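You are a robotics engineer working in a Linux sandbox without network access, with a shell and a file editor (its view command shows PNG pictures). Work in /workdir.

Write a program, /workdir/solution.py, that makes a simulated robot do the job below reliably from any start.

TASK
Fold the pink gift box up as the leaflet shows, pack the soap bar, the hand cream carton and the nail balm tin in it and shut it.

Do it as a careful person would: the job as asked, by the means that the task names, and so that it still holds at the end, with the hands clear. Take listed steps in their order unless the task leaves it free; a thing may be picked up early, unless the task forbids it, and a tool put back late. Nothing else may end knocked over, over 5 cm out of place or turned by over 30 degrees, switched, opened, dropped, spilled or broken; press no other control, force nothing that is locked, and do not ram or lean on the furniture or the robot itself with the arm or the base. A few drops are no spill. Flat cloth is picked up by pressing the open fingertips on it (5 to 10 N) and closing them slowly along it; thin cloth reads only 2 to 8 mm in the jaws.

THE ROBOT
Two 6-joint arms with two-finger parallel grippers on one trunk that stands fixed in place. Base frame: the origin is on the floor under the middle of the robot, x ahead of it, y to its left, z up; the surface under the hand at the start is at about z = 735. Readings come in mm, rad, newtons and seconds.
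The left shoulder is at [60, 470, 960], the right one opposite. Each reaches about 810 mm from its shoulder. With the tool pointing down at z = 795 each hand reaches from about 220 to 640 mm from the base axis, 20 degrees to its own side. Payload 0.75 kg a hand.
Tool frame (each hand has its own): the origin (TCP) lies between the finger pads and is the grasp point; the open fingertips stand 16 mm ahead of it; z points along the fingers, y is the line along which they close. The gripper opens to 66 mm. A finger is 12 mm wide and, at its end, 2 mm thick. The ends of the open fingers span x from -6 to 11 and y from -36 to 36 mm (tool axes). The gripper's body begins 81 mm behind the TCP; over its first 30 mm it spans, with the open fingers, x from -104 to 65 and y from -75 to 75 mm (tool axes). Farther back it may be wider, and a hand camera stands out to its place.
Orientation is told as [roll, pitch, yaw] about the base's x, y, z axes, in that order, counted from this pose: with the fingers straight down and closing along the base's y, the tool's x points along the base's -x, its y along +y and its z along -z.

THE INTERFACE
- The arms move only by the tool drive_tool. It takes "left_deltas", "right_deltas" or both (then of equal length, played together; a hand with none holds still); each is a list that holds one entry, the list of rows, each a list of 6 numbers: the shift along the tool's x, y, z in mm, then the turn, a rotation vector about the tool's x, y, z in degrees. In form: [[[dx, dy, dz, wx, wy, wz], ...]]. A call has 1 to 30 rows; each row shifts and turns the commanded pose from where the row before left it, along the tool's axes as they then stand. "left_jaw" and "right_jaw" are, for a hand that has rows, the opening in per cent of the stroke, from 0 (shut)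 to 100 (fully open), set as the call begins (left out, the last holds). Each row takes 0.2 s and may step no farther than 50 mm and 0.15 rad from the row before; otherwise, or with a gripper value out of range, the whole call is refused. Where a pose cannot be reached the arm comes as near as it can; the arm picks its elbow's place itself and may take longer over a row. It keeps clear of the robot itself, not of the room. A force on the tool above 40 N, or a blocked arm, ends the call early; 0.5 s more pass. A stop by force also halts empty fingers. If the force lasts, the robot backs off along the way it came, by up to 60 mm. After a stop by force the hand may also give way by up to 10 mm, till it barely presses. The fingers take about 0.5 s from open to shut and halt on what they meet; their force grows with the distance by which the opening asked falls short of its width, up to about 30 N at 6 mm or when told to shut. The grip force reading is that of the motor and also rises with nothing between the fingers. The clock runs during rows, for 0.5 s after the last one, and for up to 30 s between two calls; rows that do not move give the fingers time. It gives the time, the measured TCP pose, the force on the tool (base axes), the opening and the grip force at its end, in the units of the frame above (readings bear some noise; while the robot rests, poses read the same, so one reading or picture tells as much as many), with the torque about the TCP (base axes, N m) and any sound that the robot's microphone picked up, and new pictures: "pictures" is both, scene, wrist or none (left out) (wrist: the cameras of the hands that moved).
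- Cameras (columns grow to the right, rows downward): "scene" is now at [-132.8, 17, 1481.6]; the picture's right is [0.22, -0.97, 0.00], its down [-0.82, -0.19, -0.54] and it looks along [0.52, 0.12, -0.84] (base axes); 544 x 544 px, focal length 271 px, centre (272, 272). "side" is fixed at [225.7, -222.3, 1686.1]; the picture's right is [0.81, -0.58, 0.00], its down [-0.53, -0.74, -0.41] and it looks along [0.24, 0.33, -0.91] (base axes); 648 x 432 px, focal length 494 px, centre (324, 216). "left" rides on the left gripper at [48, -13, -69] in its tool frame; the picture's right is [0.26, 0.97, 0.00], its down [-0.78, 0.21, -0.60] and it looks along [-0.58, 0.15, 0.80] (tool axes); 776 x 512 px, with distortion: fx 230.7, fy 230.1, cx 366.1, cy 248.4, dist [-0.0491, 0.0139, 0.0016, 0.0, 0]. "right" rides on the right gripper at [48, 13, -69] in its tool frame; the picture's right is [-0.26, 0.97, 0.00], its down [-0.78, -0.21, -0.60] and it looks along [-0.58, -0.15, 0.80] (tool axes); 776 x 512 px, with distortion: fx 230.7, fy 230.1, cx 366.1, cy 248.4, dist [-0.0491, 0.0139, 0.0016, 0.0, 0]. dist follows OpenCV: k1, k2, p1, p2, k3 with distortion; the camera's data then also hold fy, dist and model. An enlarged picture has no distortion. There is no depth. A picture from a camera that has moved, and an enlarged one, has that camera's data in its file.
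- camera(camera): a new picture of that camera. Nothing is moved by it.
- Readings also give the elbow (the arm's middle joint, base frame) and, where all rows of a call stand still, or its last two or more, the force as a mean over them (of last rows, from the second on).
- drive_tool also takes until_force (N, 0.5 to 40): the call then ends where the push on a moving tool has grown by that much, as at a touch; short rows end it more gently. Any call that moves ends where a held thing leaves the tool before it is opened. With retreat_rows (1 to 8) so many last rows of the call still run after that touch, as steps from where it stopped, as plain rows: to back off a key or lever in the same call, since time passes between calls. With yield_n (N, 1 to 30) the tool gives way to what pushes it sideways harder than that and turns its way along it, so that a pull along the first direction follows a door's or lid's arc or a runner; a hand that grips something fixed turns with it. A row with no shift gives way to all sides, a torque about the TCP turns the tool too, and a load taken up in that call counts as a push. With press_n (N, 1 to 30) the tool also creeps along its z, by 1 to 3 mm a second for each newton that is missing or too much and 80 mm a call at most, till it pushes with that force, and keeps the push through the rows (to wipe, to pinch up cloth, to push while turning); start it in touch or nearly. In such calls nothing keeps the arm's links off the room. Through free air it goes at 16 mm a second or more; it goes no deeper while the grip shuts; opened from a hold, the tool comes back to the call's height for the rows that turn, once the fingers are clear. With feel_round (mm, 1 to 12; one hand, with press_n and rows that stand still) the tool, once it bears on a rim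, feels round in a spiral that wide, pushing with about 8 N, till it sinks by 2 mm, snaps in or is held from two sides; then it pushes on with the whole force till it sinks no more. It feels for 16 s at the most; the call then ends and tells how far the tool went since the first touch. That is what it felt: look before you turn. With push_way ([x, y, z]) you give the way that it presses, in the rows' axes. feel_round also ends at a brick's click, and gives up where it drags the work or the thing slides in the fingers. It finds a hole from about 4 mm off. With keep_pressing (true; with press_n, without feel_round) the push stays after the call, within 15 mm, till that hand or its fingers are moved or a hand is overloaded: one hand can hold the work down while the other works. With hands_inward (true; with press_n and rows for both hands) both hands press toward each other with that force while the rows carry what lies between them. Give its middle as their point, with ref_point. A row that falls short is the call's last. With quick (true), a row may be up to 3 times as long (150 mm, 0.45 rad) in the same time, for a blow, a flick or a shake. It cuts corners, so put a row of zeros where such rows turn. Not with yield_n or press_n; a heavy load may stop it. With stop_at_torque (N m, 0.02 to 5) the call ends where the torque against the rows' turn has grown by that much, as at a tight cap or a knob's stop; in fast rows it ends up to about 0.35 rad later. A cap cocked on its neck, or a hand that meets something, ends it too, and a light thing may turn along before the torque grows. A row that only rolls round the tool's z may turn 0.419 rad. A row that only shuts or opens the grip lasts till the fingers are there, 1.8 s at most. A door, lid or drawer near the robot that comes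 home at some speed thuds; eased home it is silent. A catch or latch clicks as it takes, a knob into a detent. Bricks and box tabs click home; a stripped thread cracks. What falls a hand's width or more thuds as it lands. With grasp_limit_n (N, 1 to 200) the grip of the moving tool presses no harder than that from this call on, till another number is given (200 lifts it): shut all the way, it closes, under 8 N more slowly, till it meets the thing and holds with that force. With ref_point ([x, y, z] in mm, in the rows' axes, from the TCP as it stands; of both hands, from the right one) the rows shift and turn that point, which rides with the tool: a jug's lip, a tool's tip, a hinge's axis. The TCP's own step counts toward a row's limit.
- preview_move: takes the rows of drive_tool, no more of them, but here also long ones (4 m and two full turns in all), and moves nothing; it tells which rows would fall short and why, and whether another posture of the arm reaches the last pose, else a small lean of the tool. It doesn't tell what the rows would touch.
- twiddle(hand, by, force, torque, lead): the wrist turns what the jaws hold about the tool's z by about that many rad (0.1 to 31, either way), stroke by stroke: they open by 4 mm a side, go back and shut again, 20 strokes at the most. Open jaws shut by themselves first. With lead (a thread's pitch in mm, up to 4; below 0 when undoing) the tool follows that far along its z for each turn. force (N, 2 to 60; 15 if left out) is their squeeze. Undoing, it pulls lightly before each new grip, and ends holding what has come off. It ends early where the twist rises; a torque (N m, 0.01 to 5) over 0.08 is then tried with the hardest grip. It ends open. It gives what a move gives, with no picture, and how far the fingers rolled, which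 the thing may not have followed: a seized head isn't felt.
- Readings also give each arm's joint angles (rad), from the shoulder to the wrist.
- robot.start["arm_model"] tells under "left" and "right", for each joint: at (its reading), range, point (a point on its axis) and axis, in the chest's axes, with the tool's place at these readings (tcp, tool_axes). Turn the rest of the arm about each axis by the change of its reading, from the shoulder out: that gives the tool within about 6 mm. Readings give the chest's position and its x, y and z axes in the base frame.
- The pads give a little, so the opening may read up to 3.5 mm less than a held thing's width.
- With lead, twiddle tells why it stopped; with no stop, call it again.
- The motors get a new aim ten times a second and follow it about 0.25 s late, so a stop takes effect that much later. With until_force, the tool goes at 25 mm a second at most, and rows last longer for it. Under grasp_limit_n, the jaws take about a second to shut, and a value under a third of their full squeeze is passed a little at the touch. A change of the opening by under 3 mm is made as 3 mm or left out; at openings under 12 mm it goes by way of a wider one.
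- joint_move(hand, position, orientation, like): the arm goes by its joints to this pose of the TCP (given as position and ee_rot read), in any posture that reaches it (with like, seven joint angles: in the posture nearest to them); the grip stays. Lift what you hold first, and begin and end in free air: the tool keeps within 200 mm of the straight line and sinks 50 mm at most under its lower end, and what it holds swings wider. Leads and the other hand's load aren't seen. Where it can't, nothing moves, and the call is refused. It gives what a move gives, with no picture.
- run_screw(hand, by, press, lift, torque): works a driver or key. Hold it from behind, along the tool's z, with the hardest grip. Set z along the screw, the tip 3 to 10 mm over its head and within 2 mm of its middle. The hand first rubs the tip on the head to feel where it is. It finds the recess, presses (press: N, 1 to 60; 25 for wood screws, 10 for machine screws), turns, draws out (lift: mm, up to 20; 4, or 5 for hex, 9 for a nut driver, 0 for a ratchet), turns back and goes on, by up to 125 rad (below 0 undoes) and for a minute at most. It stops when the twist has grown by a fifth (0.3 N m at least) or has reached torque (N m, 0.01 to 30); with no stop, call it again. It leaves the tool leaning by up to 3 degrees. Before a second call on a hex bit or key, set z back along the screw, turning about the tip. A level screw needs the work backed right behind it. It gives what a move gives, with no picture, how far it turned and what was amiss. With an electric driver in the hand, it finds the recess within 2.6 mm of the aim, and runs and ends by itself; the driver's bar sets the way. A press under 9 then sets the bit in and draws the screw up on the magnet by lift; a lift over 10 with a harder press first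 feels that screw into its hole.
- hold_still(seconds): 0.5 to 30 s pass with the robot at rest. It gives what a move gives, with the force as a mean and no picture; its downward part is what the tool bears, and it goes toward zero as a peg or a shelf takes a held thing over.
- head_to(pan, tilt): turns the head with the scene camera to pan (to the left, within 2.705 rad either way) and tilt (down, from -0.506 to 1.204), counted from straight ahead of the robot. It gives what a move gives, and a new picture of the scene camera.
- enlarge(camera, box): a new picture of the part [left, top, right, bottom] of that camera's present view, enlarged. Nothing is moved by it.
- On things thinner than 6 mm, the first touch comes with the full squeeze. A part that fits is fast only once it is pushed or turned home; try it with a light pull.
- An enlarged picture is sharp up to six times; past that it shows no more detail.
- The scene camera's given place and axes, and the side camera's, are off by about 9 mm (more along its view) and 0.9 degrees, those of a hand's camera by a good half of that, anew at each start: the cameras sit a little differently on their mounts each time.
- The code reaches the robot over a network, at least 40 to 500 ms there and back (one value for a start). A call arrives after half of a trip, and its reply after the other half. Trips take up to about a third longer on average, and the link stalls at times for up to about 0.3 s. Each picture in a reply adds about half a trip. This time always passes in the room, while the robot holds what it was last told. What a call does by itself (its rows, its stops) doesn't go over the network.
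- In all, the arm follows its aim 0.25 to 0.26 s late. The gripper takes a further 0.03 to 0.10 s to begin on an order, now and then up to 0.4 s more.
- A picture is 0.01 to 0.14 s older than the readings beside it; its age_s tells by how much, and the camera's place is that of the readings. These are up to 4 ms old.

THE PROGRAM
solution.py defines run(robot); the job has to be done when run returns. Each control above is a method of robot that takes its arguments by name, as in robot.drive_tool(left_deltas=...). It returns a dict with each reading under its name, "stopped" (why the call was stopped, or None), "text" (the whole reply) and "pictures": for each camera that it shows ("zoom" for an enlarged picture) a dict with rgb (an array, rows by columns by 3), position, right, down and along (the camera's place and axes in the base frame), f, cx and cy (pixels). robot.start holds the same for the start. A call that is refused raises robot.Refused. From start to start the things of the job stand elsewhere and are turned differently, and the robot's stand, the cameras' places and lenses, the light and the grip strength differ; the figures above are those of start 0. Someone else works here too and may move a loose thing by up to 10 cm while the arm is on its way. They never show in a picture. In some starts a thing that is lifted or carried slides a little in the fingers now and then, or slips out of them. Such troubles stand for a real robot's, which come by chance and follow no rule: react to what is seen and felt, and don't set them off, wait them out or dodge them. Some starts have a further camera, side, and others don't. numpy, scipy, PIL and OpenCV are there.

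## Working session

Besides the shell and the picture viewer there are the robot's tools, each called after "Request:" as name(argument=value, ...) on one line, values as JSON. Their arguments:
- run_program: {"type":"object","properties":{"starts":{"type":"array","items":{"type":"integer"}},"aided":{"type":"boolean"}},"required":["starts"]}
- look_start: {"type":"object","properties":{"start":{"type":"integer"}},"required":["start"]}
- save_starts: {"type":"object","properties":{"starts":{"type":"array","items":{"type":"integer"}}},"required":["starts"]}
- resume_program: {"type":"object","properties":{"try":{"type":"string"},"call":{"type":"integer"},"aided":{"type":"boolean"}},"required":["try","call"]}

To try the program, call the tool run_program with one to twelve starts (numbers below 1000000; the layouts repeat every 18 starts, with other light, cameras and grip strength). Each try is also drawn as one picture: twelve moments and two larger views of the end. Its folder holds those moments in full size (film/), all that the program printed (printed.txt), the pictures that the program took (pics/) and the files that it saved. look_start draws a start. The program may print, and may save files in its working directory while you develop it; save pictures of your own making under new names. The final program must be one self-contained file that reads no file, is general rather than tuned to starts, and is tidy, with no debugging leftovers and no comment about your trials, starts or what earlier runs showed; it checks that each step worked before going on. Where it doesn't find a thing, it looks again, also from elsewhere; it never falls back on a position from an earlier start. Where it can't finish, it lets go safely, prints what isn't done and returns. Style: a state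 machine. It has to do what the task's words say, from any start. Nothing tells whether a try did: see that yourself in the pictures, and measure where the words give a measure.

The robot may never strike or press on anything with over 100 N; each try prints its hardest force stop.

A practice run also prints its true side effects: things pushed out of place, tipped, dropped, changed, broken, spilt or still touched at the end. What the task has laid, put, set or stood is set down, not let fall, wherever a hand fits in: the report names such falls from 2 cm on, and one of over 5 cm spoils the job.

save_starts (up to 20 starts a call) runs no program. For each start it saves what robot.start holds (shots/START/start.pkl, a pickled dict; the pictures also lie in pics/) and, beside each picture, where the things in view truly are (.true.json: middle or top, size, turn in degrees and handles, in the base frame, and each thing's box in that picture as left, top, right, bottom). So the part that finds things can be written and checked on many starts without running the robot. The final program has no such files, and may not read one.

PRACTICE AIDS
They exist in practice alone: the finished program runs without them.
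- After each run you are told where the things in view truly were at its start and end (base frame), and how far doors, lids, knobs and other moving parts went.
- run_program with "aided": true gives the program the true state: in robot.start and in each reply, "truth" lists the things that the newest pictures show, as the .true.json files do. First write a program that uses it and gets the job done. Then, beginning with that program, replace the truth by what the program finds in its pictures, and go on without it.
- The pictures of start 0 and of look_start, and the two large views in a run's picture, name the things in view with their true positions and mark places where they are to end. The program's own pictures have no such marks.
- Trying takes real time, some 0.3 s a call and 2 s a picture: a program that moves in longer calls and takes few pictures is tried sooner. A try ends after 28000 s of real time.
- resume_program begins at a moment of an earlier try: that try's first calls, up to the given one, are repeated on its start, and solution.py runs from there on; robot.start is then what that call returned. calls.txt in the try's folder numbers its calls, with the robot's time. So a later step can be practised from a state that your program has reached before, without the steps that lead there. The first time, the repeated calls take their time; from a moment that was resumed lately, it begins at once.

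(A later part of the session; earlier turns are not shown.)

```bash
cd /workdir && cat src/i_pack.py && sed -n '/^class Tuck/,$p' src/h_moves.py
```

```text
# ---------------------------------------------------------------- packing moves

GRASP_HEIGHT = 9.5
GENTLE_GRIP = 6
FLOOR_SPACE = np.array([(-73, -46), (73, 52)])  # what the lid's wings and flap leave free


def grasp_pose(pitch):
    return tool_pose(GRASP_HEIGHT * UP, turn(Y_AXIS, pitch) @ TOOL_DOWN)


def inside_points(box, packed):
    """Points on the box's walls and on the gifts in it."""
    return np.vstack([box.points(PANELS.keys() - {"floor"})] + [solid.edge_points(5) for solid in packed])


class Pick(Move):
    """Takes a gift by its two long faces; it is worked out in the gift's frame."""

    def __init__(self, gift, side, shunned):
        self.gift, ways = gift, []
        yaws = product(range(0, 360, 15), [0]) if gift.round else product((0, 180), range(-24, 25, 8))
        for (yaw, twist), pitch, roll in product(yaws, range(-52, 53, 4), (-10, -5, 0, 5, 10)):
            pose = pivot(GRASP_HEIGHT * UP, UP, yaw + twist) @ pivot(GRASP_HEIGHT * UP, X_AXIS, roll) @ grasp_pose(pitch)
            hover = pose.shifted((HEIGHT + 18) * UP) if gift.seat else drawn_back(pose, 25).shifted(28 * UP)
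            ways.append(Way([hover, pose], gift.size[1] + (10 if gift.seat else 20),
                            (pitch / 25) ** 2 + (twist / (3 if gift.seat else 9)) ** 2 + (roll / 7) ** 2, pitch=pitch))
        super().__init__("pick up the " + gift.name, ways, [Stage(gift.pose.inv()(shunned))] * 2, sides=[side])
        self.meets = ("tray", gift.name)

    def perform(self, job, plan):
        arm, gift = plan.arm, self.gift
        job.travel(arm, plan.path[0], plan.way.gaps[0])
        view = job.peer(arm, gift.pose(10 * UP), gift.size[0] / 2 + 28)
        if not job.measure(gift, view, gift.pose) or np.linalg.norm(gift.pose(30 * X_AXIS) - plan.place(30 * X_AXIS)) > 16:
            raise Trouble(f"the {gift.name} is no longer where it was")
        plan.place = gift.pose
        hover, grasp = plan.poses
        above = grasp.nudged(0.4 * grasp.twist_to(hover))
        job.move(arm, hover, above, speed=10, free=True)
        job.settle(arm, above, tries=2)
        job.move(arm, grasp, speed=5)
        job.move(arm, jaw=0, rest=9, grasp_limit_n=GENTLE_GRIP)
        job.probe(arm, "gripped")
        gift.seen, gift.fallen = False, True
        if abs(arm.gap - gift.size[1]) > 11:
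            raise Trouble(f"the {gift.name} isn't between the jaws")
        arm.laden, gift.seat = True, None
        job.fixtures.pop(gift.name, None)
        job.move(arm, grasp.shifted(12 * UP), speed=4)
        job.move(arm, hover, speed=8)

    @staticmethod
    def set_down(job, plan):
        """Lowers a gift from a plan's first pose to its second, lets it go and rises again."""
        arm, gift, (hover, seat) = plan.arm, plan.move.gift, plan.poses
        job.move(arm, hover, seat.shifted(26 * UP), speed=8)
        job.settle(arm, seat.shifted(26 * UP), tries=2)
        job.move(arm, seat.shifted(-0.5 * UP), speed=3)
        job.probe(arm, "seated")
        arm.laden, gift.fallen = False, arm.gap < gift.size[1] - 12
        job.move(arm, jaw=plan.way.gaps[1], rest=4)
        job.move(arm, seat.shifted(20 * UP), speed=5, rest=0)
        job.move(arm, hover, speed=12, grasp_limit_n=FULL_GRIP)


class Place(Move):
    """Sets a gift down on the box's floor. If it hangs askew, the floor turns it level between the fingertips."""

    def __init__(self, box, gift, pick, packed):
        self.gift, ways = gift, []
        rim = panel_points(gift.outline) + GRASP_HEIGHT * UP
        pitches = [pitch for pitch in range(-32, 33, 8) if abs(pitch - pick.way.pitch) <= 32]
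        for x, y, yaw in product(range(-54, 55, 2), (-22, -10, 2, 14, 26), range(0, 360, 90)):
            seat = Pose((x, y, CARD), turn(UP, yaw))
            spot = seat(rim)
            if (np.clip(spot[:, :2], *FLOOR_SPACE) == spot[:, :2]).all() and all(other.distance(spot) > 2.5 for other in packed):
                astray = ((abs(x) - gift.slot[0]) / 2) ** 2 + ((y - 2) / 25) ** 2 + 9 * (yaw % 180 != gift.slot[1])
                for pitch in pitches:
                    tilt, pose = abs(pitch - pick.way.pitch), seat @ grasp_pose(pitch)
                    ways.append(Way([pose.shifted((HEIGHT + 16 + gift.size[0] / 2 * sind(tilt)) * UP), pose], gift.size[1] + 8,
                                    12 * astray / (astray + 8) + (tilt / 20) ** 2, seat=seat))
        if not ways:
            raise Trouble(f"the box has no room for the {gift.name}")
        super().__init__("pack the " + gift.name, ways, [Stage(inside_points(box, packed))] * 2, sides=[pick.arm.side])
        self.pick, self.outcomes = pick, [box]

    def perform(self, job, plan):
        arm, gift, held = plan.arm, self.gift, grasp_pose(self.pick.way.pitch).inv()
        load = held(Solid(gift.corners).edge_points(12))
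        try:
            self.pick.move.perform(job, self.pick)
            job.approach(plan, load)
            seat = plan.place @ plan.way.seat
            plan.place = plan.place.shifted(job.grip_offset(arm, gift, held) * seat.R[:, 0])
            Pick.set_down(job, plan)
            job.record(gift, seat)
        finally:
            arm.laden = arm.laden and arm.gap > gift.size[1] - 12
            if arm.laden:
                job.move(arm, arm.true_pose().shifted(max(0, TABLE + 100 - arm.true_pose()(TIP)[2]) * UP), speed=8)
                job.travel(arm, self.pick.path[0], None, load)
                Pick.set_down(job, self.pick)
class Tuck(Move):
    """Pushes the flap of a lid that is held ajar in over the front wall, and gives way in steps as the lid comes down."""

    def __init__(self, box):
        ways = []
        for lean, flip, x in product((18, 26, 34, 42), FLIPS, (-20, 0, 20)):
            grip = (*fork(lean, flip, 1), x)
            if grip[2] < 0:
                ways.append(Way(self.poses(box, *grip), FORK_GAP, ((grip[2] + 9) / 10) ** 2 + (x / 20) ** 2, grip=grip))
        stage = Stage.of(box.bent({"flap": 110}), ("flap", "front", "rim", "inner", "left front ear", "right front ear"))
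        super().__init__("tuck the flap in", ways, [stage] * len(ways[0].poses))
        self.in_sight = False

    @staticmethod
    def poses(box, R, edge, overhang, x):
        """The flap's edge clings to the fingers' flank, so they follow its arc, but stay well above the rim."""
        last = 262 - box.angles["back"] - box.angles["lid"]
        track = np.array([flap_edge(box.bent({"flap": flap})) for flap in np.linspace(min(90, box.angles["flap"]), last, 5)])
        lowest = 63 + 9.7 * R[1, 2]
        track -= np.minimum(track[:, 2:] - lowest, 10) * vec(0, tand(overhang), 1)
        track = [track[0] + (0, -16, 40), track[0] + (0, -12, 4), *track, (0, -44, lowest), (0, -50, lowest), (0, -95, lowest + 20)]
        return [tool_pose(x * X_AXIS + point, R, edge) for point in track]

    def perform(self, job, plan, lid_arm, lid_poses):
        job.approach(plan)
        arm, poses = plan.arm, [plan.place @ pose for pose in self.poses(job.box, *plan.way.grip)]
        for stretch, speed in ((poses[:2], 8), (poses[2:7], 4)):
            job.move(arm, *stretch, speed=speed)
            job.settle(arm, stretch[-1], 1.5, 3)
        job.probe(arm, "in")
        for lid_pose, pose in zip(lid_poses, poses[7:]):
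            job.move(lid_arm, lid_pose, speed=2)
            job.settle(lid_arm, lid_pose, 2, 1)
            job.move(arm, pose, speed=5)
        job.probe(arm, "off")


def flap_edge(box):
    return box.frame("flap")(vec(0, 269.3, -CARD / 2))


class Shut(Move):
    """Pushes the back wall up and the lid over, while the other hand holds the box and then tucks the flap in."""

    AJAR = 55

    def __init__(self, box):
        back, lid, flap = (box.angles[name] for name in ("back", "lid", "flap"))
        keys = [(back + (90 - back) * share, lid, flap) for share in (0, 0, 0, 1 / 3, 2 / 3, 1)] \
            + [(91, lid + (self.AJAR - lid) * share, flap) for share in (1 / 4, 2 / 4, 3 / 4, 1)] \
            + [(90, 63, 115), (90, 72, 110), (90, 80, 96), (90, 92, 90)]
        states = self.lidded(box, *keys)
        ways = []
        for first, last, flip in product((-15, 0, 15), (10, 20, 30, 40), FLIPS):
            poses = [self.push(state, first, last, flip) for state in states]
            poses[1] = poses[1].shifted((14 + max(0, 45 * tand(fork(first, flip, -1)[2]))) * Y_AXIS)
            poses[0] = poses[1].shifted(50 * UP)
            ways += [Way([pose.shifted(x * X_AXIS) for pose in poses], FORK_GAP,
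                         ((last - 25) / 25) ** 2 + ((first - 15) / 30) ** 2 + (x / 20) ** 2) for x in (-20, 0, 20)]
        stages = [Stage.of(state, ("lid", "flap", "left wing", "right wing")) for state in states]
        below_wing = [way for way in Pin.ways_to((-HALF_X, HALF_X), (-42,), on_wall=True) if abs(way.touch.R[0, 2]) > 0.7]
        pins = [(Pin(below_wing, stages[5:8], 12), slice(10))] if back + lid < 112 else []
        super().__init__("shut the lid", ways, stages, [(Tuck(states[9]), slice(9, 13))] + pins)
        self.outcomes = self.possible(box)

    @staticmethod
    def lidded(box, *keys):
        return [box.bent(dict(zip(("back", "lid", "flap"), key))) for key in keys]

    def possible(self, box):
        """How the lid may stand once it is let go."""
        return self.lidded(box, (90, 90, 90), (52, 5), (52, 30), (81, 48), (86, 72, 95))

    @staticmethod
    def push(box, first, last, flip):
        """The fingers' flank meets the lid's edge while the lid leans back; later their tips meet its face."""
        tilt = box.angles["back"] + box.angles["lid"] - 90
        R, edge, overhang = fork(np.interp(tilt, (-50, 10), (first, last)), flip, -1)
        if tilt >= overhang:
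            return press_on(box, "lid", (flip * FORK_GAP / 2, 161.5), R, 1, FORK_GAP)
        depth = np.interp(tilt, (-50, -10), (25, 62.5))
        return tool_pose(box.frame("lid")(vec(0, 224, -CARD / 2)) + depth * pointing(90, overhang), R, edge)

    def is_tucked(self, job, *keys):
        """Looks at the lid while it is held: whether the flap's edge is behind the front wall."""
        job.guesses = self.lidded(job.carton, *keys, (86, 72, 95))
        job.look()
        job.guesses = self.possible(job.carton)
        _, y, z = flap_edge(job.box)
        return y > -64 and z < 47

    def perform(self, job, plan, tuck, pin=None):
        if pin:
            pin.move.perform(job, pin)
        arm, poses = plan.arm, job.approach(plan)
        job.move(arm, poses[1], speed=12, free=True)
        job.move(arm, *poses[2:6], speed=9)
        job.move(arm, *poses[6:8], speed=5)
        job.move(arm, *poses[8:10], speed=3)
        job.settle(arm, poses[9], 2, 3)
        if pin:
            pin.move.release(job, pin)
        if not self.is_tucked(job, (90, self.AJAR)):
            plan.place = job.carton.pose
            tuck.move.perform(job, tuck, arm, plan.poses[10:13])
            job.park(tuck.arm)
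            if not self.is_tucked(job, (90, 80, 96), (90, 80)):
                raise Trouble("the lid's flap won't go in behind the front wall")
        plan.place = job.carton.pose
        shut = plan.poses[-1]
        job.move(arm, shut, speed=2)
        job.press(arm, 8)
        job.wait(DWELL + 2)
        job.move(arm, shut.shifted(20 * UP), speed=3, push=NO_PUSH)
        job.move(arm, shut.shifted(60 * UP))
```

```bash
cd /workdir && cat src/f_plan.py
```

```text
# ---------------------------------------------------------------- clearance and the choice of postures

class Solid:
    """A convex body."""

    def __init__(self, corners):
        self.corners = np.array(corners, float)
        self.planes = np.unique(ConvexHull(self.corners).equations.round(5), axis=0)

    def distances(self, points):
        return (points @ self.planes[:, :3].T + self.planes[:, 3]).max(-1)

    def distance(self, points):
        return self.distances(points).min(initial=FAR)

    def edge_points(self, step):
        on = np.abs(self.corners @ self.planes[:, :3].T + self.planes[:, 3]) < 0.02
        return np.vstack([np.linspace(a, b, 2 + int(np.linalg.norm(b - a) / step))
                          for i, a in enumerate(self.corners) for j, b in enumerate(self.corners[:i])
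                          if (on[i] & on[j]).sum() > 1])


def block(xs, ys, zs):
    return Solid([(x, y, z) for x in xs for y in ys for z in zs])


FAR = 60.0
FINGER = Solid(np.vstack([finger_corners(1, 0, 65), finger_corners(1, 0, 65)[4:] - (0, 0, 32)]))
BODY = [block((-32, 32), (-76, 76), (-125, -80)), block((-38, 38), (-38, 38), (-235, -80)),
        block((25, 66), (-30, 30), (-105, -62)), block((-118, -30), (-33, 33), (-142, -88))]
BODY_POINTS = np.vstack([part.edge_points(16) for part in BODY])
FINGER_POINTS = FINGER.edge_points(10)
DECK, DECK_FRONT = 843.0, 190.0
PLATFORM = block((-400, DECK_FRONT), (-620, 620), (DECK - 60, DECK))
FOREARM = 38.0
BALLS = np.array([(3, 1, 6, 12), (3, 4, -16, 18), (0, 10, -44, 26), (3, -1, 6, 12), (3, -4, -16, 18), (0, -10, -44, 26),
                  (0, 52, -100, 34), (0, -52, -100, 34), (0, 0, -100, 44), (45, 0, -84, 35), (-55, 0, -115, 38),
                  (-92, 0, -115, 38), (0, 0, -150, 44), (0, 0, -200, 44)], float)
RADII = np.r_[BALLS[:, 3], [FOREARM] * 6]


def balls(p, R, gap, elbow):
    """The middles of the balls that cover a hand and its forearm, for one pose or for many."""
    spread = np.sign(BALLS[:, 1]) * (np.arange(len(BALLS)) < 6) * np.asarray(gap, float)[..., None] / 2
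    hand = p[..., None, :] + (BALLS[:, :3] + spread[..., None] * vec(0, 1, 0)) @ R.swapaxes(-1, -2)
    wrist = hand[..., -1:, :]
    return np.concatenate([hand, wrist + (elbow[..., None, :] - wrist) * np.linspace(1 / 6, 1, 6)[:, None]], -2)


def apart(one, other):
    """The room between two arms, each given by one or more sets of balls."""
    gaps = cdist(one.reshape(-1, 3), other.reshape(-1, 3)) - np.resize(RADII, other.size // 3)
    return (gaps.min(1) - np.resize(RADII, one.size // 3)).min()


@lru_cache(None)
def hand_points(gap):
    finger = FINGER_POINTS + (0, gap / 2, 0)
    return np.vstack([finger, finger * (1, -1, 1), BODY_POINTS])


def hand_distance(pose, gap, points, fingers=True):
    """How far points are from the hand's body and, if asked, from its fingers."""
    local = (points - pose.p) @ pose.R
    local[:, 1] = np.abs(local[:, 1])
    local = local[(np.abs(local - (-25, 0, -110)) < (125, 105, 155)).all(1)]
    distance = min(part.distance(local) for part in BODY)
    return min(distance, FINGER.distance(local - (0, gap / 2, 0))) if fingers else distance


class Stage:
    """A moment of a move: all points that the hand's body has to miss, and those that its fingers have to miss too."""

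    def __init__(self, everything, shunned=None):
        self.everything = everything
        self.shunned = everything if shunned is None else shunned

    @classmethod
    def of(cls, carton, touch=()):
        return cls(carton.points(), carton.points([name for name in PANELS if name not in touch]))

    def room(self, pose, gap):
        return min(hand_distance(pose, gap, self.shunned) * 2 - 2, hand_distance(pose, gap, self.everything, False) - 4)


def swept(moments):
    """Of the box's points at several moments, those that move."""
    return np.array(moments)[:, np.ptp(moments, axis=0).max(1) > 1].reshape(-1, 3)


class Way:
    """One way to do a move: for each stage a tool pose in the box frame and a gap of the jaws."""

    def __init__(self, poses, gaps, effort=0.0, **details):
        self.poses, self.gaps, self.effort = poses, np.broadcast_to(gaps, len(poses)), effort
        self.__dict__.update(details)


class Move:
    """Something for a hand to do. Helpers are moves of the other hand, each with the stages it goes along with."""

    def __init__(self, what, ways, stages, helpers=(), sides=SIDES):
        self.what, self.ways, self.stages, self.helpers, self.sides = what, ways, stages, helpers, sides
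        self.p = np.array([[pose.p for pose in way.poses] for way in ways])
        self.R = np.array([[pose.R for pose in way.poses] for way in ways])
        self.gaps, self.efforts = np.array([way.gaps for way in ways]), np.array([way.effort for way in ways])
        self.swept = swept([stage.everything for stage in stages])
        self.meets, self.rooms, self.in_sight = (), {}, True

    def room(self, way):
        """A way's least spare room from the box and the table; the fingers may come closer than the rest."""
        if way not in self.rooms:
            self.rooms[way] = min(min(pose(BODY_POINTS)[:, 2].min() - 6, stage.room(pose, gap))
                                  for pose, gap, stage in zip(way.poses, way.gaps, self.stages))
        return self.rooms[way]


class Plan:
    """A way of a move, taken by one arm with the box at a given place."""

    def __init__(self, arm, move, way, place, path, elbows, cost):
        self.arm, self.move, self.way, self.place, self.path, self.elbows, self.cost = arm, move, way, place, path, elbows, cost
        self.tightness = None

    @property
    def poses(self):
        return [self.place @ pose for pose in self.way.poses]

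    @cached_property
    def bulk(self):
        poses = self.poses
        return balls(np.array([pose.p for pose in poses]), np.array([pose.R for pose in poses]), self.way.gaps, self.elbows)


class Planner(Motion):
    """Picks postures that reach well and keep clear, and travels between them."""

    def __init__(self, robot):
        super().__init__(robot)
        self.carton = None
        self.fixtures = {"platform": PLATFORM}

    @property
    def box(self):
        """The carton in its own frame."""
        return self.carton.at(Pose())

    def free(self, points, apart_from=()):
        """How far points are from all that stands about besides the box."""
        return min(fixture.distance(points) for name, fixture in self.fixtures.items() if name not in apart_from)

    def clearance(self, pose, gap, bulk, box_points, meets=()):
        """The hand's and the forearm's spare room from what stands about, and the forearm's from the box."""
        forearm = bulk[-7:]
        return min(self.free(pose(hand_points(round(gap))), meets) - 4, self.free(forearm) - FOREARM + 5,
                   cdist(forearm, box_points).min(initial=2 * FAR) - FOREARM)

    def bulk(self, arm, q=None, gap=None):
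        q = arm.q if q is None else q
        pose = arm.true_pose(q)
        return balls(pose.p, pose.R, arm.gap if gap is None else gap, arm.frames(q)[1][2])

    @staticmethod
    def reach(move, place, arm):
        """For each way: its cost with that of stretching and of a straight wrist, its joint path and the elbow's."""
        q, span, elbows = arm.postures(place(move.p), place.R @ move.R)
        q = np.unwrap(q, axis=2)
        spare = (np.minimum(q - arm.limits[:, 0], arm.limits[:, 1] - q) * vec(1, 3, 1, 1, 1, 1)).min((2, 3))
        bend = np.abs(q[..., 4]).min(2)
        twist = np.abs(np.diff(q[..., 3], axis=2)).sum(2)
        cost = (np.maximum(0, span.max(1) - 540) / 25) ** 2 + (np.maximum(0, 0.65 - bend) / 0.2) ** 2 + 0.6 * twist \
            + 0.25 * np.abs(q[..., 3]).max(2) ** 2 + 0.5 * (q[..., 0, 4] < 0) + np.maximum(0, 0.4 - spare) * 4
        cost[(spare < 0.1) | (bend < 0.22) | (span.max(1) > 592)] = np.inf
        return cost.min(0) + move.efforts, q[cost.argmin(0), np.arange(len(move.ways))], elbows

    def rank(self, move, place, arm):
        """An arm's plans for a move, cheapest first."""
        costs, paths, elbows = self.reach(move, place, arm)
        return [Plan(arm, move, move.ways[i], place, paths[i], elbows[i], costs[i])
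                for i in np.argsort(costs)[:np.isfinite(costs).sum()] if move.rooms.get(move.ways[i], 0) >= 0]

    def tightness(self, plan):
        """What it costs that a plan passes close to things; no price will do if it meets one."""
        if plan.tightness is None:
            room = plan.move.room(plan.way)
            for i, stage in enumerate(plan.move.stages):
                if room >= 0:
                    pose, box_points = plan.place @ plan.way.poses[i], plan.place(stage.everything[::8])
                    room = min(room, self.clearance(pose, plan.way.gaps[i], plan.bulk[i], box_points, plan.move.meets))
            plan.tightness = np.inf if room < 0 else (max(0, 14 - room) / 7) ** 2
        return plan.tightness

    def best(self, plans, beside, limit=np.inf):
        """The cheapest of ranked plans that keeps clear of everything, the other arm's bulk included: cost and plan."""
        best = None
        for plan in plans:
            if plan.cost >= limit:
                break
            room = apart(plan.bulk, beside) if plan.tightness != np.inf else 0
            cost = plan.cost + (np.inf if room < 8 else (max(0, 40 - room) / 16) ** 2)
            if cost < limit and cost + self.tightness(plan) < limit:
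                limit, best = cost + plan.tightness, plan
        return limit if best else np.inf, best

    def team(self, move, place, limit=40.0):
        """The cheapest plans for a move and its helpers with the box at a place: cost and plans."""
        squeeze = (max(0, 8 - self.free(place(move.swept))) / 2.5) ** 2
        best = []
        for arm in (self.arms[side] for side in move.sides):
            helps = None
            works = (work for work in self.rank(move, place, arm)
                     if squeeze + work.cost < limit and squeeze + work.cost + self.tightness(work) < limit)
            for work in islice(works, 16):
                helps = helps or [self.rank(helper, place, self.other(arm)) for helper, _ in move.helpers]
                cost, plans = squeeze + work.cost + work.tightness, [work]
                for ranked, (_, stages) in zip(helps, move.helpers):
                    extra, plan = self.best(ranked, work.bulk[stages], (limit - cost) / 0.6)
                    cost, plans = cost + 0.6 * extra, plans + [plan]
                if cost < limit:
                    limit, best = cost, plans
        return limit if best else np.inf, best

    def route(self, arm, q, gap=None, load=()):
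        """A joint path to a posture, as high as it takes, and the room that it lacks.

        `load` has a held thing's points in the tool frame."""
        stage = Stage(self.carton.points() if self.carton else np.empty((0, 3)))
        other, widest = self.bulk(self.other(arm)), max(arm.gap, gap or 0)

        def room(q):
            pose, bulk = arm.true_pose(q), self.bulk(arm, q, widest)
            rooms = [self.clearance(pose, widest, bulk, stage.everything[::6]), stage.room(pose, widest),
                     apart(bulk, other) - 5, pose(hand_points(round(widest)))[:, 2].min() - TABLE - 8]
            if len(load):
                rooms += [cdist(pose(load), stage.everything).min() - 8, self.free(pose(load)) - 5]
            return min(rooms)

        def raised(q, height):
            return q - vec(0, height / max(300, np.linalg.norm(arm.frames(q)[0].p - arm.pivots[1])), 0, 0, 0, 0)
        start, best = arm.q_goal, (-np.inf, None)
        wanted = min(25, room(start) - 1, room(q) - 1)
        for first, last in ((0, 0), (40, 40), (0, 90), (90, 0), (90, 90), (160, 60), (60, 160), (160, 160), (250, 250)):
            corners = [start, raised(start, first), raised(q, last), q]
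            path = np.vstack([np.linspace(a, b, 2 + int(np.abs((b - a) * JOINT_PACE).max() / 0.06))[1:]
                              for a, b in zip(corners, corners[1:]) if (a != b).any()] + [q])
            best = max(best, (min(map(room, path)), path), key=lambda way: way[0])
            if best[0] >= wanted:
                break
        return best[1], max(0, min(wanted, 0) - best[0])

    def travel(self, arm, q, gap=None, load=()):
        path, lack = self.route(arm, q, gap, load)
        if lack > 3:
            raise Trouble(f"the {arm.side} hand finds no free way")
        self.glide(arm, path, gap)

    def glide(self, arm, path, gap=None):
        """Follows a joint path, starting and ending gently."""
        path = np.vstack([arm.q_goal, path])
        way = np.r_[0, np.cumsum(np.abs(np.diff(path, axis=0) * JOINT_PACE).max(1) + 1e-9)]
        count = int(way[-1] / 0.085) + 3
        marks = way[-1] * (0.5 - 0.5 * np.cos(np.pi * np.arange(1, count + 1) / count))
        rows = np.stack([np.interp(marks, way, joint) for joint in path.T], 1)
        self.play(arm, rows, np.zeros(3), gap, free=True)

    @staticmethod
    def parked(arm):
        q = arm.postures(vec(330, arm.sign * 420, 1000), TOOL_DOWN)[0][0]
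        return np.r_[q[:5], np.clip(arm.q_goal[5], -1.5, 1.5)]

    def park(self, *arms):
        """Takes hands out of the way and out of the pictures, first the one that has the freer way."""
        busy = [arm for arm in arms if np.abs(self.parked(arm) - arm.q_goal)[:3].max() > 0.1]
        if len(busy) > 1 and self.route(busy[0], self.parked(busy[0]))[1] > self.route(busy[1], self.parked(busy[1]))[1]:
            busy.reverse()
        for arm in busy:
            self.travel(arm, self.parked(arm))
            if np.linalg.norm(arm.reading.twist_to(arm.aim)[3:]) > 0.035:  # a free hand never lags this far behind its command
                arm.aim, arm.droop = arm.reading, np.zeros(6)
```

```bash
cd /workdir && cat src/l_find.py src/k_watch.py; ls dev tmp | head -150; cat mk.sh final.py
```

```text
class Finder(Watcher):
    """Keeps track of the tray and the gifts."""

    def __init__(self, robot):
        super().__init__(robot)
        self.tray, self.gifts, self.brink = Tray(), make_gifts(), None

    def is_in_box(self, pose):
        return (np.abs(self.carton.pose.inv()(pose.p)[:2]) < (HALF_X, HALF_Y)).all()

    def grounded(self, thing, pose):
        """The pose with its foot on what lies under it."""
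        tray = self.tray.pose if thing is not self.tray else None
        on_tray = tray and (np.abs(tray.inv()(pose.p)) < self.tray.size / 2)[:2].all()
        foot = TRAY_FLOOR if on_tray else CARD * self.is_in_box(pose)
        return box_pose(*pose.p[:2], bearing_of(pose.R[:, 0])).shifted(foot * UP)

    def measure(self, thing, view, guess):
        """Fits a thing near a guess and tells whether it is there. One that may have fallen may lie on its side."""
        def fit(stance, yaw):
            thing.stand(stance)
            start = self.grounded(thing, guess @ Pose(R=turn(UP, yaw)))
            pose, share = thing.fit(view, start, carton=self.carton)
            return share - 0.1 * (stance != before), stance, pose
        before = thing.stance
        fits = [fit(0, 0)]
        if fits[0][0] < 0.7 and (thing.fallen or before):
            fits += [fit(1, yaw) for yaw in range(0, 180, 30 if thing.round else 180)]
        share, stance, pose = max(fits, key=lambda found: found[0])
        self.measured(thing, view, guess, fits)
        thing.seen = share > 0.25
        thing.stand(stance if thing.seen else before)
        if thing.seen:
            self.record(thing, guess if thing.seat and share < 0.6 else pose)  # the walls may hide too much of it to tell
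        return thing.seen

    def record(self, thing, pose):
        """A thing in the box goes where the box goes; any other is in the way."""
        thing.pose, thing.seat = pose, self.carton.pose.inv() @ pose if self.is_in_box(pose) else None
        self.fixtures[thing.name] = thing.solid()
        if thing.seat:
            del self.fixtures[thing.name]

    def expected(self, thing):
        return self.carton.pose @ thing.seat if thing.seat else thing.pose

    def search(self, thing, view):
        """Where on the table a view shows a thing, or None."""
        clear = self.fixtures["easel"].distances(np.dstack([GRID, np.full(GRID.shape[:2], TABLE + 10)])) > 10
        pose, score = thing.search(view, clear & (self.brink > 16) & (GRID[..., 0] < 800))
        self.say("search", thing.name, xyy(pose), "%.2f" % score)
        return pose if score > 0.2 else None

    def find_things(self):
        """Looks over the table, and takes a close look at what has moved or lies in the box."""
        box, tray = self.carton.pose.p, self.tray.pose.p if self.tray.pose else vec(560, -300, TABLE)
        wide = self.zoom((box + tray) / 2, np.linalg.norm(box - tray) / 2 + 260)
        for thing in [self.tray] + self.gifts:
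            known, found = self.expected(thing), self.search(thing, wide)
            if thing.seen and found and not thing.seat and thing.distance(known, found) < 14:
                continue
            thing.seen = any(self.measure(thing, self.zoom(guess.p, thing.size[0]), guess)
                             for guess in ((known, found) if thing.seat else (found, known)) if guess)

    def seek(self, gift):
        """Looks for a gift with the hand cameras: where it was, in the box, and along the platform that hides the near table."""
        known = self.expected(gift)
        for point in [pose.p for pose in (known or self.tray.pose, self.carton.pose) if pose] \
                + [vec(330, y, TABLE) for y in (-250, 0, 250)]:
            for arm in sorted(self.arms.values(), key=lambda arm: -arm.sign * point[1]):
                if self.visit(arm, point + 150 * UP, 0, 0, 0):
                    guesses = [known and np.linalg.norm(known.p - point) < 100 and known, self.search(gift, self.glance(arm))]
                    found = any(self.measure(gift, self.peer(arm, guess.p, 75), guess) for guess in guesses if guess)
                    self.park(arm)
                    if found:
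                        return
                    break
        raise Trouble(f"the {gift.name} is nowhere to be seen")

    def grip_offset(self, arm, gift, held):
        """How far from its middle a gift is gripped, along its length; `held` is its planned pose in the tool frame."""
        tool = arm.true_pose()
        view = self.peer(arm, tool(TIP), gift.size[0] / 2 + 20)
        pose, share = gift.fit(view, tool @ held, HELD)
        self.measured(gift, view, tool @ held, [(share, 0, pose)])
        return np.clip(pose.inv()(tool(TIP))[0], -14, 14) if share > 0.25 else 0.0


# ---------------------------------------------------------------- looking

# Where a hand looks at the flat blank from: place in the box frame, lean away from the shoulder, lean aside, roll.
VIEWPOINTS = [((0, 90, 190), 15, 0, 0), ((-30, 60, 110), 20, 0, -60), ((10, 90, 120), 10, 25, 60),
              ((-50, 60, 110), 10, -25, 0), ((0, 130, 100), -5, 0, 0), ((50, 40, 120), 32, 12, 25),
              ((-40, 100, 150), 5, -15, -30), ((20, 110, 150), 20, 15, 40), ((30, 60, 100), 0, 0, -40),
              ((0, 60, 160), 25, -10, 10), ((-20, 120, 130), 0, 10, 70), ((40, 100, 110), 15, -20, -70)]


class Watcher(Planner):
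    """Takes pictures and brings the arms and all cameras into one frame."""

    def __init__(self, robot):
        super().__init__(robot)
        self.head = View(robot.start["pictures"]["scene"])
        self.head_error = Pose()
        self.guesses = []
        for arm in self.arms.values():
            arm.lens = View(robot.start["pictures"][arm.side])

    def turn_head(self, pan, tilt):
        self.head = View(self.note(self.robot.head_to(pan=pan, tilt=tilt))["pictures"]["scene"])

    def zoom(self, point, reach):
        """An enlarged scene picture that shows `reach` mm round a point, less the dark platform that would overexpose it."""
        pose = self.head_error @ self.head.pose
        left, top, right, bottom = self.head.window(point, reach, pose)
        deck = self.head.project([(DECK_FRONT, point[1] + aside, DECK) for aside in (-reach, reach)], pose)[:, 1].max()
        rise = np.clip(bottom - deck - 2, 0, top)
        return View(self.enlarged("scene", (left, top - rise, right, bottom - rise)), pose, self.head.grey)

    def enlarged(self, camera, box):
        """An enlarged picture. The exposure flickers, so one that is washed out is taken again and the darkest kept."""
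        pictures, whites = [], []
        while len(pictures) < 5 and min(whites, default=1) > 0.15:
            pictures.append(self.robot.enlarge(camera=camera, box=[int(edge) for edge in box])["pictures"]["zoom"])
            whites.append((pictures[-1]["rgb"][..., 1] > 252).mean())
        return pictures[np.argmin(whites)]

    def glance(self, arm):
        """The upper half of a hand camera's view, joined from two crops: the dark fingers would overexpose the whole."""
        focal, centre, size = 300.0, vec(520, 345), (1080, 380)
        colours = weights = 1e-6
        for box in ((0, 0, 420, 277), (356, 0, 776, 277)):
            picture = self.enlarged(arm.side, box)
            scale = focal / picture["f"]
            warp = np.c_[scale * np.eye(2), centre - 0.5 - scale * (vec(picture["cx"], picture["cy"]) - 0.5)]
            weight = np.float32(np.bartlett(picture["rgb"].shape[1])[:, None] * np.ones(picture["rgb"].shape))
            colours = colours + cv2.warpAffine(weight * picture["rgb"], warp, size)
            weights = weights + cv2.warpAffine(weight, warp, size)
        view = View({**picture, "rgb": np.uint8(colours / weights), "f": focal, "cx": centre[0], "cy": centre[1]},
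                    arm.camera_pose(), arm.lens.grey)
        view.pink *= np.maximum(1, 45 / (260 - view.smooth[..., 1]))  # pink fades toward white
        return view

    def peer(self, arm, point, reach):
        """An enlarged picture of a hand camera that shows `reach` mm round a point."""
        pose = arm.camera_pose()
        return View(self.enlarged(arm.side, arm.lens.window(point, reach, pose)), pose, arm.lens.grey)

    def tracker(self, carton, reach=250):
        points = carton.points()
        middle = np.maximum((points.min(0) + points.max(0)) / 2, (DECK_FRONT + 160, -np.inf, 0))
        return Tracker(self.zoom(middle, reach), [self.bulk(arm) for arm in self.arms.values()])

    def look(self):
        """Finds the box again: as the last move should have left it or as it was, else moved away, bent or rocked by mishap."""
        guesses = self.guesses or [self.carton]
        floor, back = (guesses[0].angles[name] for name in ("floor", "back"))
        rocked = [guesses[0].bent({"floor": 0 if floor else back})] if back > 25 else []
        for reach, mishap in ((0, False), (380, False), (0, True), (480, True)):
            belief, starts = Belief(guesses, mishap), guesses + rocked * mishap
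            if reach:
                tracker = self.tracker(guesses[0], reach)
                starts = sorted((tracker.refine(tracker.slide(start, reach / 3, reach / 48), []) for start in starts),
                                key=tracker.score, reverse=True)
            tracker = self.tracker(starts[0])
            best = tracker.locate(starts, belief)
            self.seen(tracker, best, guesses)
            if tracker.agreement(best) > 0.6:
                self.carton, self.guesses = best, []
                return
        raise Trouble("the box can't be made out")

    def sight_blank(self, view):
        """A camera's pose in the frame of the flat blank with its weight, or None."""
        best, most = None, 60
        for box, wide in ((self.carton.pose, ()), (self.carton.pose, (30, 20)), (find_blank(view)[0], (30, 20))):
            pose, weight, count = fit_flat(view, box, wide + (12, 6, 3, 3)) if box else (None, None, 0)
            if count > most and np.linalg.norm((self.carton.pose @ box.inv() @ pose).p - view.pose.p) < 40:
                best, most = (box.inv() @ pose, weight), count
        self.say([most])
        return best

    def visit(self, arm, point, away, aside, roll):
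        """Takes a hand to a viewpoint, or as near to it as it reaches well."""
        bearing = bearing_of(point - arm.pivots[1])
        ways = []
        for back in range(-60, 300, 30):
            R = turn(UP, bearing) @ turn((1, 0, 0), aside) @ turn((0, 1, 0), -away - back / 10) \
                @ turn(UP, arm.sign * roll) @ TOOL_DOWN
            pose = tool_pose(point - back * pointing(bearing), R)
            ways.append(Way([self.carton.pose.inv() @ pose], FULL_GAP, (back / 80) ** 2))
        plans = self.team(Move("look", ways, [Stage.of(self.box)], sides=[arm.side]), self.carton.pose)[1]
        for plan in plans:
            self.travel(arm, plan.path[0], FULL_GAP)
        return bool(plans)

    def fit_arms(self, sightings, guess):
        """Fits both arms' errors and the blank's place to the cameras' poses over the blank."""
        arms = list(self.arms.values())

        def unpack(x):
            box = guess.nudged(vec(20 * x[0], 20 * x[1], 0, 0, 0, 0.025 * x[2]))
            return box, dict(zip(arms, x[3:].reshape(2, -1) * ERROR_SPREAD))

        def misfit(x):
            box, errors = unpack(x)
            return np.concatenate([weight @ arm.camera_pose(q, errors[arm]).twist_to(box @ pose)
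                                   for arm, q, pose, weight in sightings] + [x])
        start = np.concatenate([guess.twist_to(self.carton.pose)[[0, 1, 5]] / (20, 20, 0.025)]
                               + [arm.errors / ERROR_SPREAD for arm in arms])
        fit = least_squares(misfit, start, loss="soft_l1", f_scale=2.0, max_nfev=10)
        box, errors = unpack(fit.x)
        self.carton = Carton(box)
        for arm in arms:
            arm.errors = errors[arm]
        return np.sqrt((fit.fun[:6 * len(sightings)].reshape(-1, 6) ** 2).mean(1))

    def calibrate(self):
        """Measures the arms and the scene camera against the flat blank; tells whether all of it agrees."""
        guess, sightings = self.carton.pose, []
        for arm in self.arms.values():
            greys = []
            for i, (spot, *angles) in enumerate(VIEWPOINTS):
                if i >= 6 and len(greys) >= 5:
                    break
                view = self.visit(arm, self.carton.pose(vec(arm.sign, 1, 1) * spot), *angles) and self.glance(arm)
                sighting = view and self.sight_blank(view)
                if sighting:
                    greys.append(find_grey(view))
                    arm.lens.grey = np.median(greys, axis=0)
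                    sightings.append((arm, arm.q, *sighting))
                    misses = self.fit_arms(sightings, guess)
                    self.say("cal", arm.side, view.pose.twist_to(self.carton.pose @ sighting[0])[:3], misses)
            self.park(arm)
            if sightings and misses.max() > 3:
                del sightings[misses.argmax()]
                misses = self.fit_arms(sightings, guess)
            if sum(sighting[0] is arm for sighting in sightings) < 4:
                return False
        view = self.zoom(self.carton.pose((0, 70, 0)), 250)
        sighting = self.sight_blank(view)
        if sighting:
            self.head_error = self.carton.pose @ sighting[0] @ view.pose.inv()
        return bool(sighting) and misses.max() < 4
dev:
devkit.py
e1.py
e2.py
e3.py
e4.py
e5.py
e6.py
e7.py
e8.py
e9.py
fake.py
kin.py
lib0.py
prim.py
sub.py

tmp:
H.npy
a.png
ajar.pkl
an1.py
an2.py
an3.py
an4.py
an5.py
an6.py
an7.py
b.png
c.png
c1.py
chk.py
dry.log
ed.py
env.py
fing.py
flat.py
g1.py
g10.py
g11.py
g12.py
g2.py
g3.py
g4.py
g5.py
g6.py
g7.py
g8.py
g9.py
giftrows.pkl
h1.py
h2.py
h3.pkl
h3.py
h4.py
lay.py
lay2.py
lay3.py
layouts.pkl
m0.png
m1.png
m13.png
m4.png
m7.png
m8.png
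o4
o8
poses.npy
r1.py
rolls.py
sheet2.py
snaps.py
solution_076.py
src_055
src_070
src_076
strokes.py
t1.py
t2.py
t3.py
t4.py
t5.py
t6.py
t7.py
t8.py
trk.py
truth.py
views.pkl
viz.py
white.pkl
x1.py
x10.py
x11.py
x12.py
x13.py
x14.py
x15.py
x16.py
x17.py
x2.py
x3.py
x4.py
x5.py
x6.py
x7.py
x8.py
x9.py
#!/bin/bash
# mk.sh experiment.py [checkpoint.pkl]
cat src/[a-z]_*.py dev/devkit.py $1 > solution.py
if [ -n "$2" ]; then python3 -c "
import base64,sys,re
f='$2'; n=re.search(r'_(\d+)\.pkl',f).group(1)
print('CK=',base64.b64encode(open(f,'rb').read())); print('CKN=',n); print(f,'call',n,file=sys.stderr)" >> solution.py; fi
python3 -m py_compile solution.py
"""Builds the clean solution.py from src/."""
import glob,re,ast,sys
text=''.join(open(f).read() for f in sorted(glob.glob('/workdir/src/[a-z]_*.py')))
text=''.join(l for l in text.splitlines(True) if not re.match(r'\s*(job|self)\.(say|probe|report|seen|hovered|measured)\(',l))
ast.parse(text)
open(sys.argv[1] if len(sys.argv)>1 else '/workdir/solution.py','w').write(text)
words=re.findall(r'\w+',text)
from collections import Counter
n=Counter(words)
names={x.name for x in ast.walk(ast.parse(text)) if isinstance(x,(ast.FunctionDef,ast.ClassDef))}|{x.id for x in ast.walk(ast.parse(text)) if isinstance(x,ast.Name)}|{x.attr for x in ast.walk(ast.parse(text)) if isinstance(x,ast.Attribute) and isinstance(x.ctx,ast.Store)}|{(x.asname or x.name) for x in ast.walk(ast.parse(text)) if isinstance(x,ast.alias)}
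import builtins
print(len(text.splitlines()),'lines; longest',max(map(len,text.splitlines())),'; once only:',sorted(k for k in names if n[k]==1 and not hasattr(builtins,k)))
```

```bash
cd /workdir && ls runs/076_start111 | head -20; tail -5 runs/076_start111/printed.txt; cat runs/076_start111/*.txt | grep -i -E "tin|cream|soap" | head -20; sed -n '/^class Thing/,$p' src/g_scene.py
```

```text
calls.txt
film
film.png
pics
printed.txt
solution.py
Not done: packing the gifts, shutting the lid (no hand reaches the hand cream carton).
Not done: packing the gifts, shutting the lid (no hand reaches the hand cream carton).
class Thing:
    """A block with rounded upright edges, known by its tints. Each has weights, a low and a high level."""

    def __init__(self, name, size, radius, tints):
        self.name, self.tints = name, tints
        self.stances = [(size, radius), ((size[0], size[2], size[1]), min(radius, 3))]
        self.stand(0)
        self.pose, self.seat, self.seen, self.fallen = None, None, False, False

    def stand(self, stance):
        """Lays it flat (0) or on its side (1)."""
        size, radius = self.stances[stance]
        self.stance, self.size, self.round = stance, vec(*size), 2 * radius == size[0]
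        bearings = np.array([quarter + step for quarter in range(0, 360, 90) for step in (1, 23, 45, 67, 89)])
        rays = np.c_[cosd(bearings), sind(bearings)]
        self.outline = np.sign(rays) * (self.size[:2] / 2 - radius) + radius * rays
        self.corners = np.array([(*corner, z) for z in (0, size[2]) for corner in self.outline])

    def solid(self):
        return Solid(self.pose(self.corners))

    def distance(self, one, other):
        """How far its outline at one pose is from that at another."""
        return cdist(one(self.corners)[:, :2], other(self.corners)[:, :2]).min(1).max()

    @staticmethod
    def tint(view, weights):
        return view.tint(vec(*weights) / view.grey)

    def shade(self, view, distance):
        """The picture as +1 where it has all of this thing's tints, lettering filled in, and -1 elsewhere."""
        shades = [2 * (self.tint(view, weights) - low) / (high - low) - 1 for weights, low, high in self.tints]
        letters = np.ones((2 * int(3 * view.focal[0] / distance) + 1,) * 2)
        return cv2.morphologyEx(np.float32(np.clip(np.min(shades, 0), -1, 1)), cv2.MORPH_CLOSE, letters)

    def search(self, view, allowed):
        """The likeliest pose on the table, and its score."""
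        votes, seen = from_above(view, self.shade(view, view.pose.p[2] - TABLE), 2 + self.size[2] / 2)
        yaws = [0] if self.round else range(0, 180, 6)
        return match_shape(np.where(allowed, votes * seen, -1), self.outline, yaws, 12)

    def fit(self, view, start, freedom=LYING, carton=None):
        """Moves a pose until the outline lies on the picture's edges; also gives how well edges and tint agree, up to 1.

        Blur and glare make a thing look larger or smaller, so the outline may swell all round."""
        distance = np.linalg.norm(start.p - view.pose.p)
        shade, scale = self.shade(view, distance), view.focal[0] / distance
        middle, x = self.size[2] / 2 * UP, np.zeros(7)

        def moved(x):
            return start @ tool_pose(middle + x[:3] * freedom[:3], rot(x[3:6] * freedom[3:] / 30), middle)

        def visible(points):
            return view.shows(points) & (carton.unhidden(points + 2 * UP, view.pose.p) if carton else True)
        for reach in (10, 6, 3, 3):
            uv = view.project(moved(x)(self.corners))
            hull = ConvexHull(uv).vertices
            hull = np.r_[hull, hull[0]]
            sides = np.diff(uv[hull], axis=0)
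            way = np.r_[0, np.cumsum(np.linalg.norm(sides, axis=1))]
            marks = (np.arange(80) + 0.5) / 80 * way[-1]
            points = np.stack([np.interp(marks, way, axis) for axis in self.corners[hull].T], 1)
            normals = unit(sides)[np.searchsorted(way, marks) - 1, ::-1] * (1, -1) * scale
            offsets = np.arange(-reach - 1.5, reach + 1.6, 0.5)
            uv = view.project(moved(x)(points))
            lines = uv[:, None] + offsets[:, None] * normals[:, None]
            falling = -5 * gaussian_filter1d(view.sample(shade, lines), 2, order=1)
            lit = view.sample(view.light, lines) > 60
            drop, shift = steepest(falling[:, 3:-3] * lit[:, 6:], offsets[3:-3])
            beside = moved(x)(points) + 2 / scale * normals @ view.pose.R[:, :2].T
            in_sight = visible(beside)
            seen = (drop > 0.5) & in_sight

            def misfit(x):
                across = ((view.project(moved(x)(points)) - uv) * normals).sum(1) / scale ** 2 - shift
                return np.r_[across[seen] + 2.5 * np.tanh(x[6]), x]
            fit = least_squares(misfit, x, loss="soft_l1" if reach > 3 else "cauchy", f_scale=0.7)
            x = fit.x
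        within = moved(x)(np.vstack([middle + share * (points - middle) for share in (0.55, 0.7, 0.85)]))
        within = view.project(within[visible(within)])
        filled = view.sample(shade, within[view.sample(view.light, within) > 60]) > -0.5
        edged = (np.abs(fit.fun[:-7]) < 1.5).sum() / max(36, in_sight.sum())
        return moved(x), edged * min(1, filled.sum() / max(30, 0.7 * len(filled)))


class Gift(Thing):
    """A thing to pack. Its slot tells how far from the box's middle it is to lie, and its turn."""

    def __init__(self, name, size, radius, tints, slot):
        super().__init__(name, size, radius, tints)
        self.slot = slot


class Tray(Thing):
    def __init__(self):
        super().__init__("tray", (180, 200, 9), 10, [((0.15, 0.85, -1), 0.012, 0.062)])

    @staticmethod
    def tint(view, weights):
        """The tray is so pale that its tint is counted from the table's."""
        tint = view.tint(vec(*weights) / view.grey)
        colour = np.maximum(view.pink / 0.02, tint / 0.2)
        return tint - np.percentile(tint[colour <= max(1, np.percentile(colour, 15))], 30)


def make_gifts():
    """The gifts in the order of packing."""
    return [Gift("hand cream carton", (90, 28, 20), 0.5, [((-0.2, -1, 1.2), -0.03, 0.15), ((0.5, -1, 0.5), 0.02, 0.16)], (10, 90)),
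            Gift("soap bar", (62, 40, 20), 3, [((-0.7, 1, -0.3), 0.0, 0.11)], (40, 0)),
            Gift("nail balm tin", (40, 40, 18), 20, [((0.2, 1, -1.2), 0.07, 0.23), ((1, -0.3, -0.7), 0.22, 0.46)], (50, 0))]


# The leaflet's drawings on its leaning sheet: across from the middle, up from the lower edge, width and height.
DRAWINGS = np.array([(-99, 51, 97, 75), (101, 47, 51, 71), (-146, 142, 86, 52), (-52, 139, 60, 62), (46, 137, 59, 73),
                     (150, 141, 87, 68), (-148, 220, 87, 44), (-48, 229, 82, 38), (49, 229, 80, 37), (154, 228, 86, 40)])
SHEET = np.array([(1, 0, 0), (0, sind(27), cosd(27))])
EASEL = np.array([(x, y, z) for x in (-210, 210) for y, z in ((0, 0), (135, 265), (193, 0))], float)


def find_easel(view):
    """The pose of the leaflet's lower edge, from the pattern of its pink drawings, and a score up to 1."""
    rays = np.c_[cosd(np.arange(0, 360, 60)), sind(np.arange(0, 360, 60))]
    inner, outer = ((DRAWINGS[:, None, :2] + rays * (DRAWINGS[:, None, 2:] * share + margin)).reshape(-1, 2) @ SHEET
                    for share, margin in ((0.28, 0), (0.5, 9)))
    lit = view.light > 0.4 * np.percentile(view.light, 75)
    votes = np.clip((view.pink - np.median(view.pink[lit])) / 0.04, 0, 1) * lit
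    best = (vec(700, 200, -60), -np.inf)
    for spread, counts in (((300, 620, 90), (41, 83, 31)), ((20, 20, 6), (11, 11, 9))):
        xs, ys, yaws = (np.linspace(at - wide, at + wide, count) for at, wide, count in zip(best[0], spread, counts))
        places = np.array([(x, y, TABLE) for x in xs for y in ys])
        for yaw in yaws:
            points = places[:, None] + np.vstack([inner, outer]) @ turn(UP, yaw).T
            samples = view.sample(votes, view.project(points)) * view.shows(points)
            scores = samples[:, :len(inner)].mean(1) - samples[:, len(inner):].mean(1)
            if scores.max() > best[1]:
                best = (vec(*places[scores.argmax(), :2], yaw), scores.max())
    return box_pose(*best[0]), best[1]


def find_brink(view):
    """For each cell of the grid, how far it is from where the brown floor shows beyond the table's edge, or may be."""
    brown, seen = from_above(view, view.tint((0.5, 0.5, -1)))
    floor = cv2.morphologyEx(np.uint8((brown > 0.33) & seen), cv2.MORPH_OPEN, np.ones((15, 15)))
    beyond = ~view.shows(np.dstack([np.maximum(GRID, (DECK_FRONT + 130, -np.inf)), np.full(seen.shape, TABLE)]))
    floor = np.uint8(cv2.dilate(floor, np.ones((15, 15))) & (brown > 0.33) & seen | beyond)
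    return cv2.distanceTransform(1 - floor, cv2.DIST_L2, 3) * CELL


def on_grid(values, points):
    cells = np.round((points[..., :2] - GRID[0, 0]) / CELL).astype(int)
    return values[tuple(np.moveaxis(np.clip(cells, 0, np.array(values.shape) - 1), -1, 0))]
```

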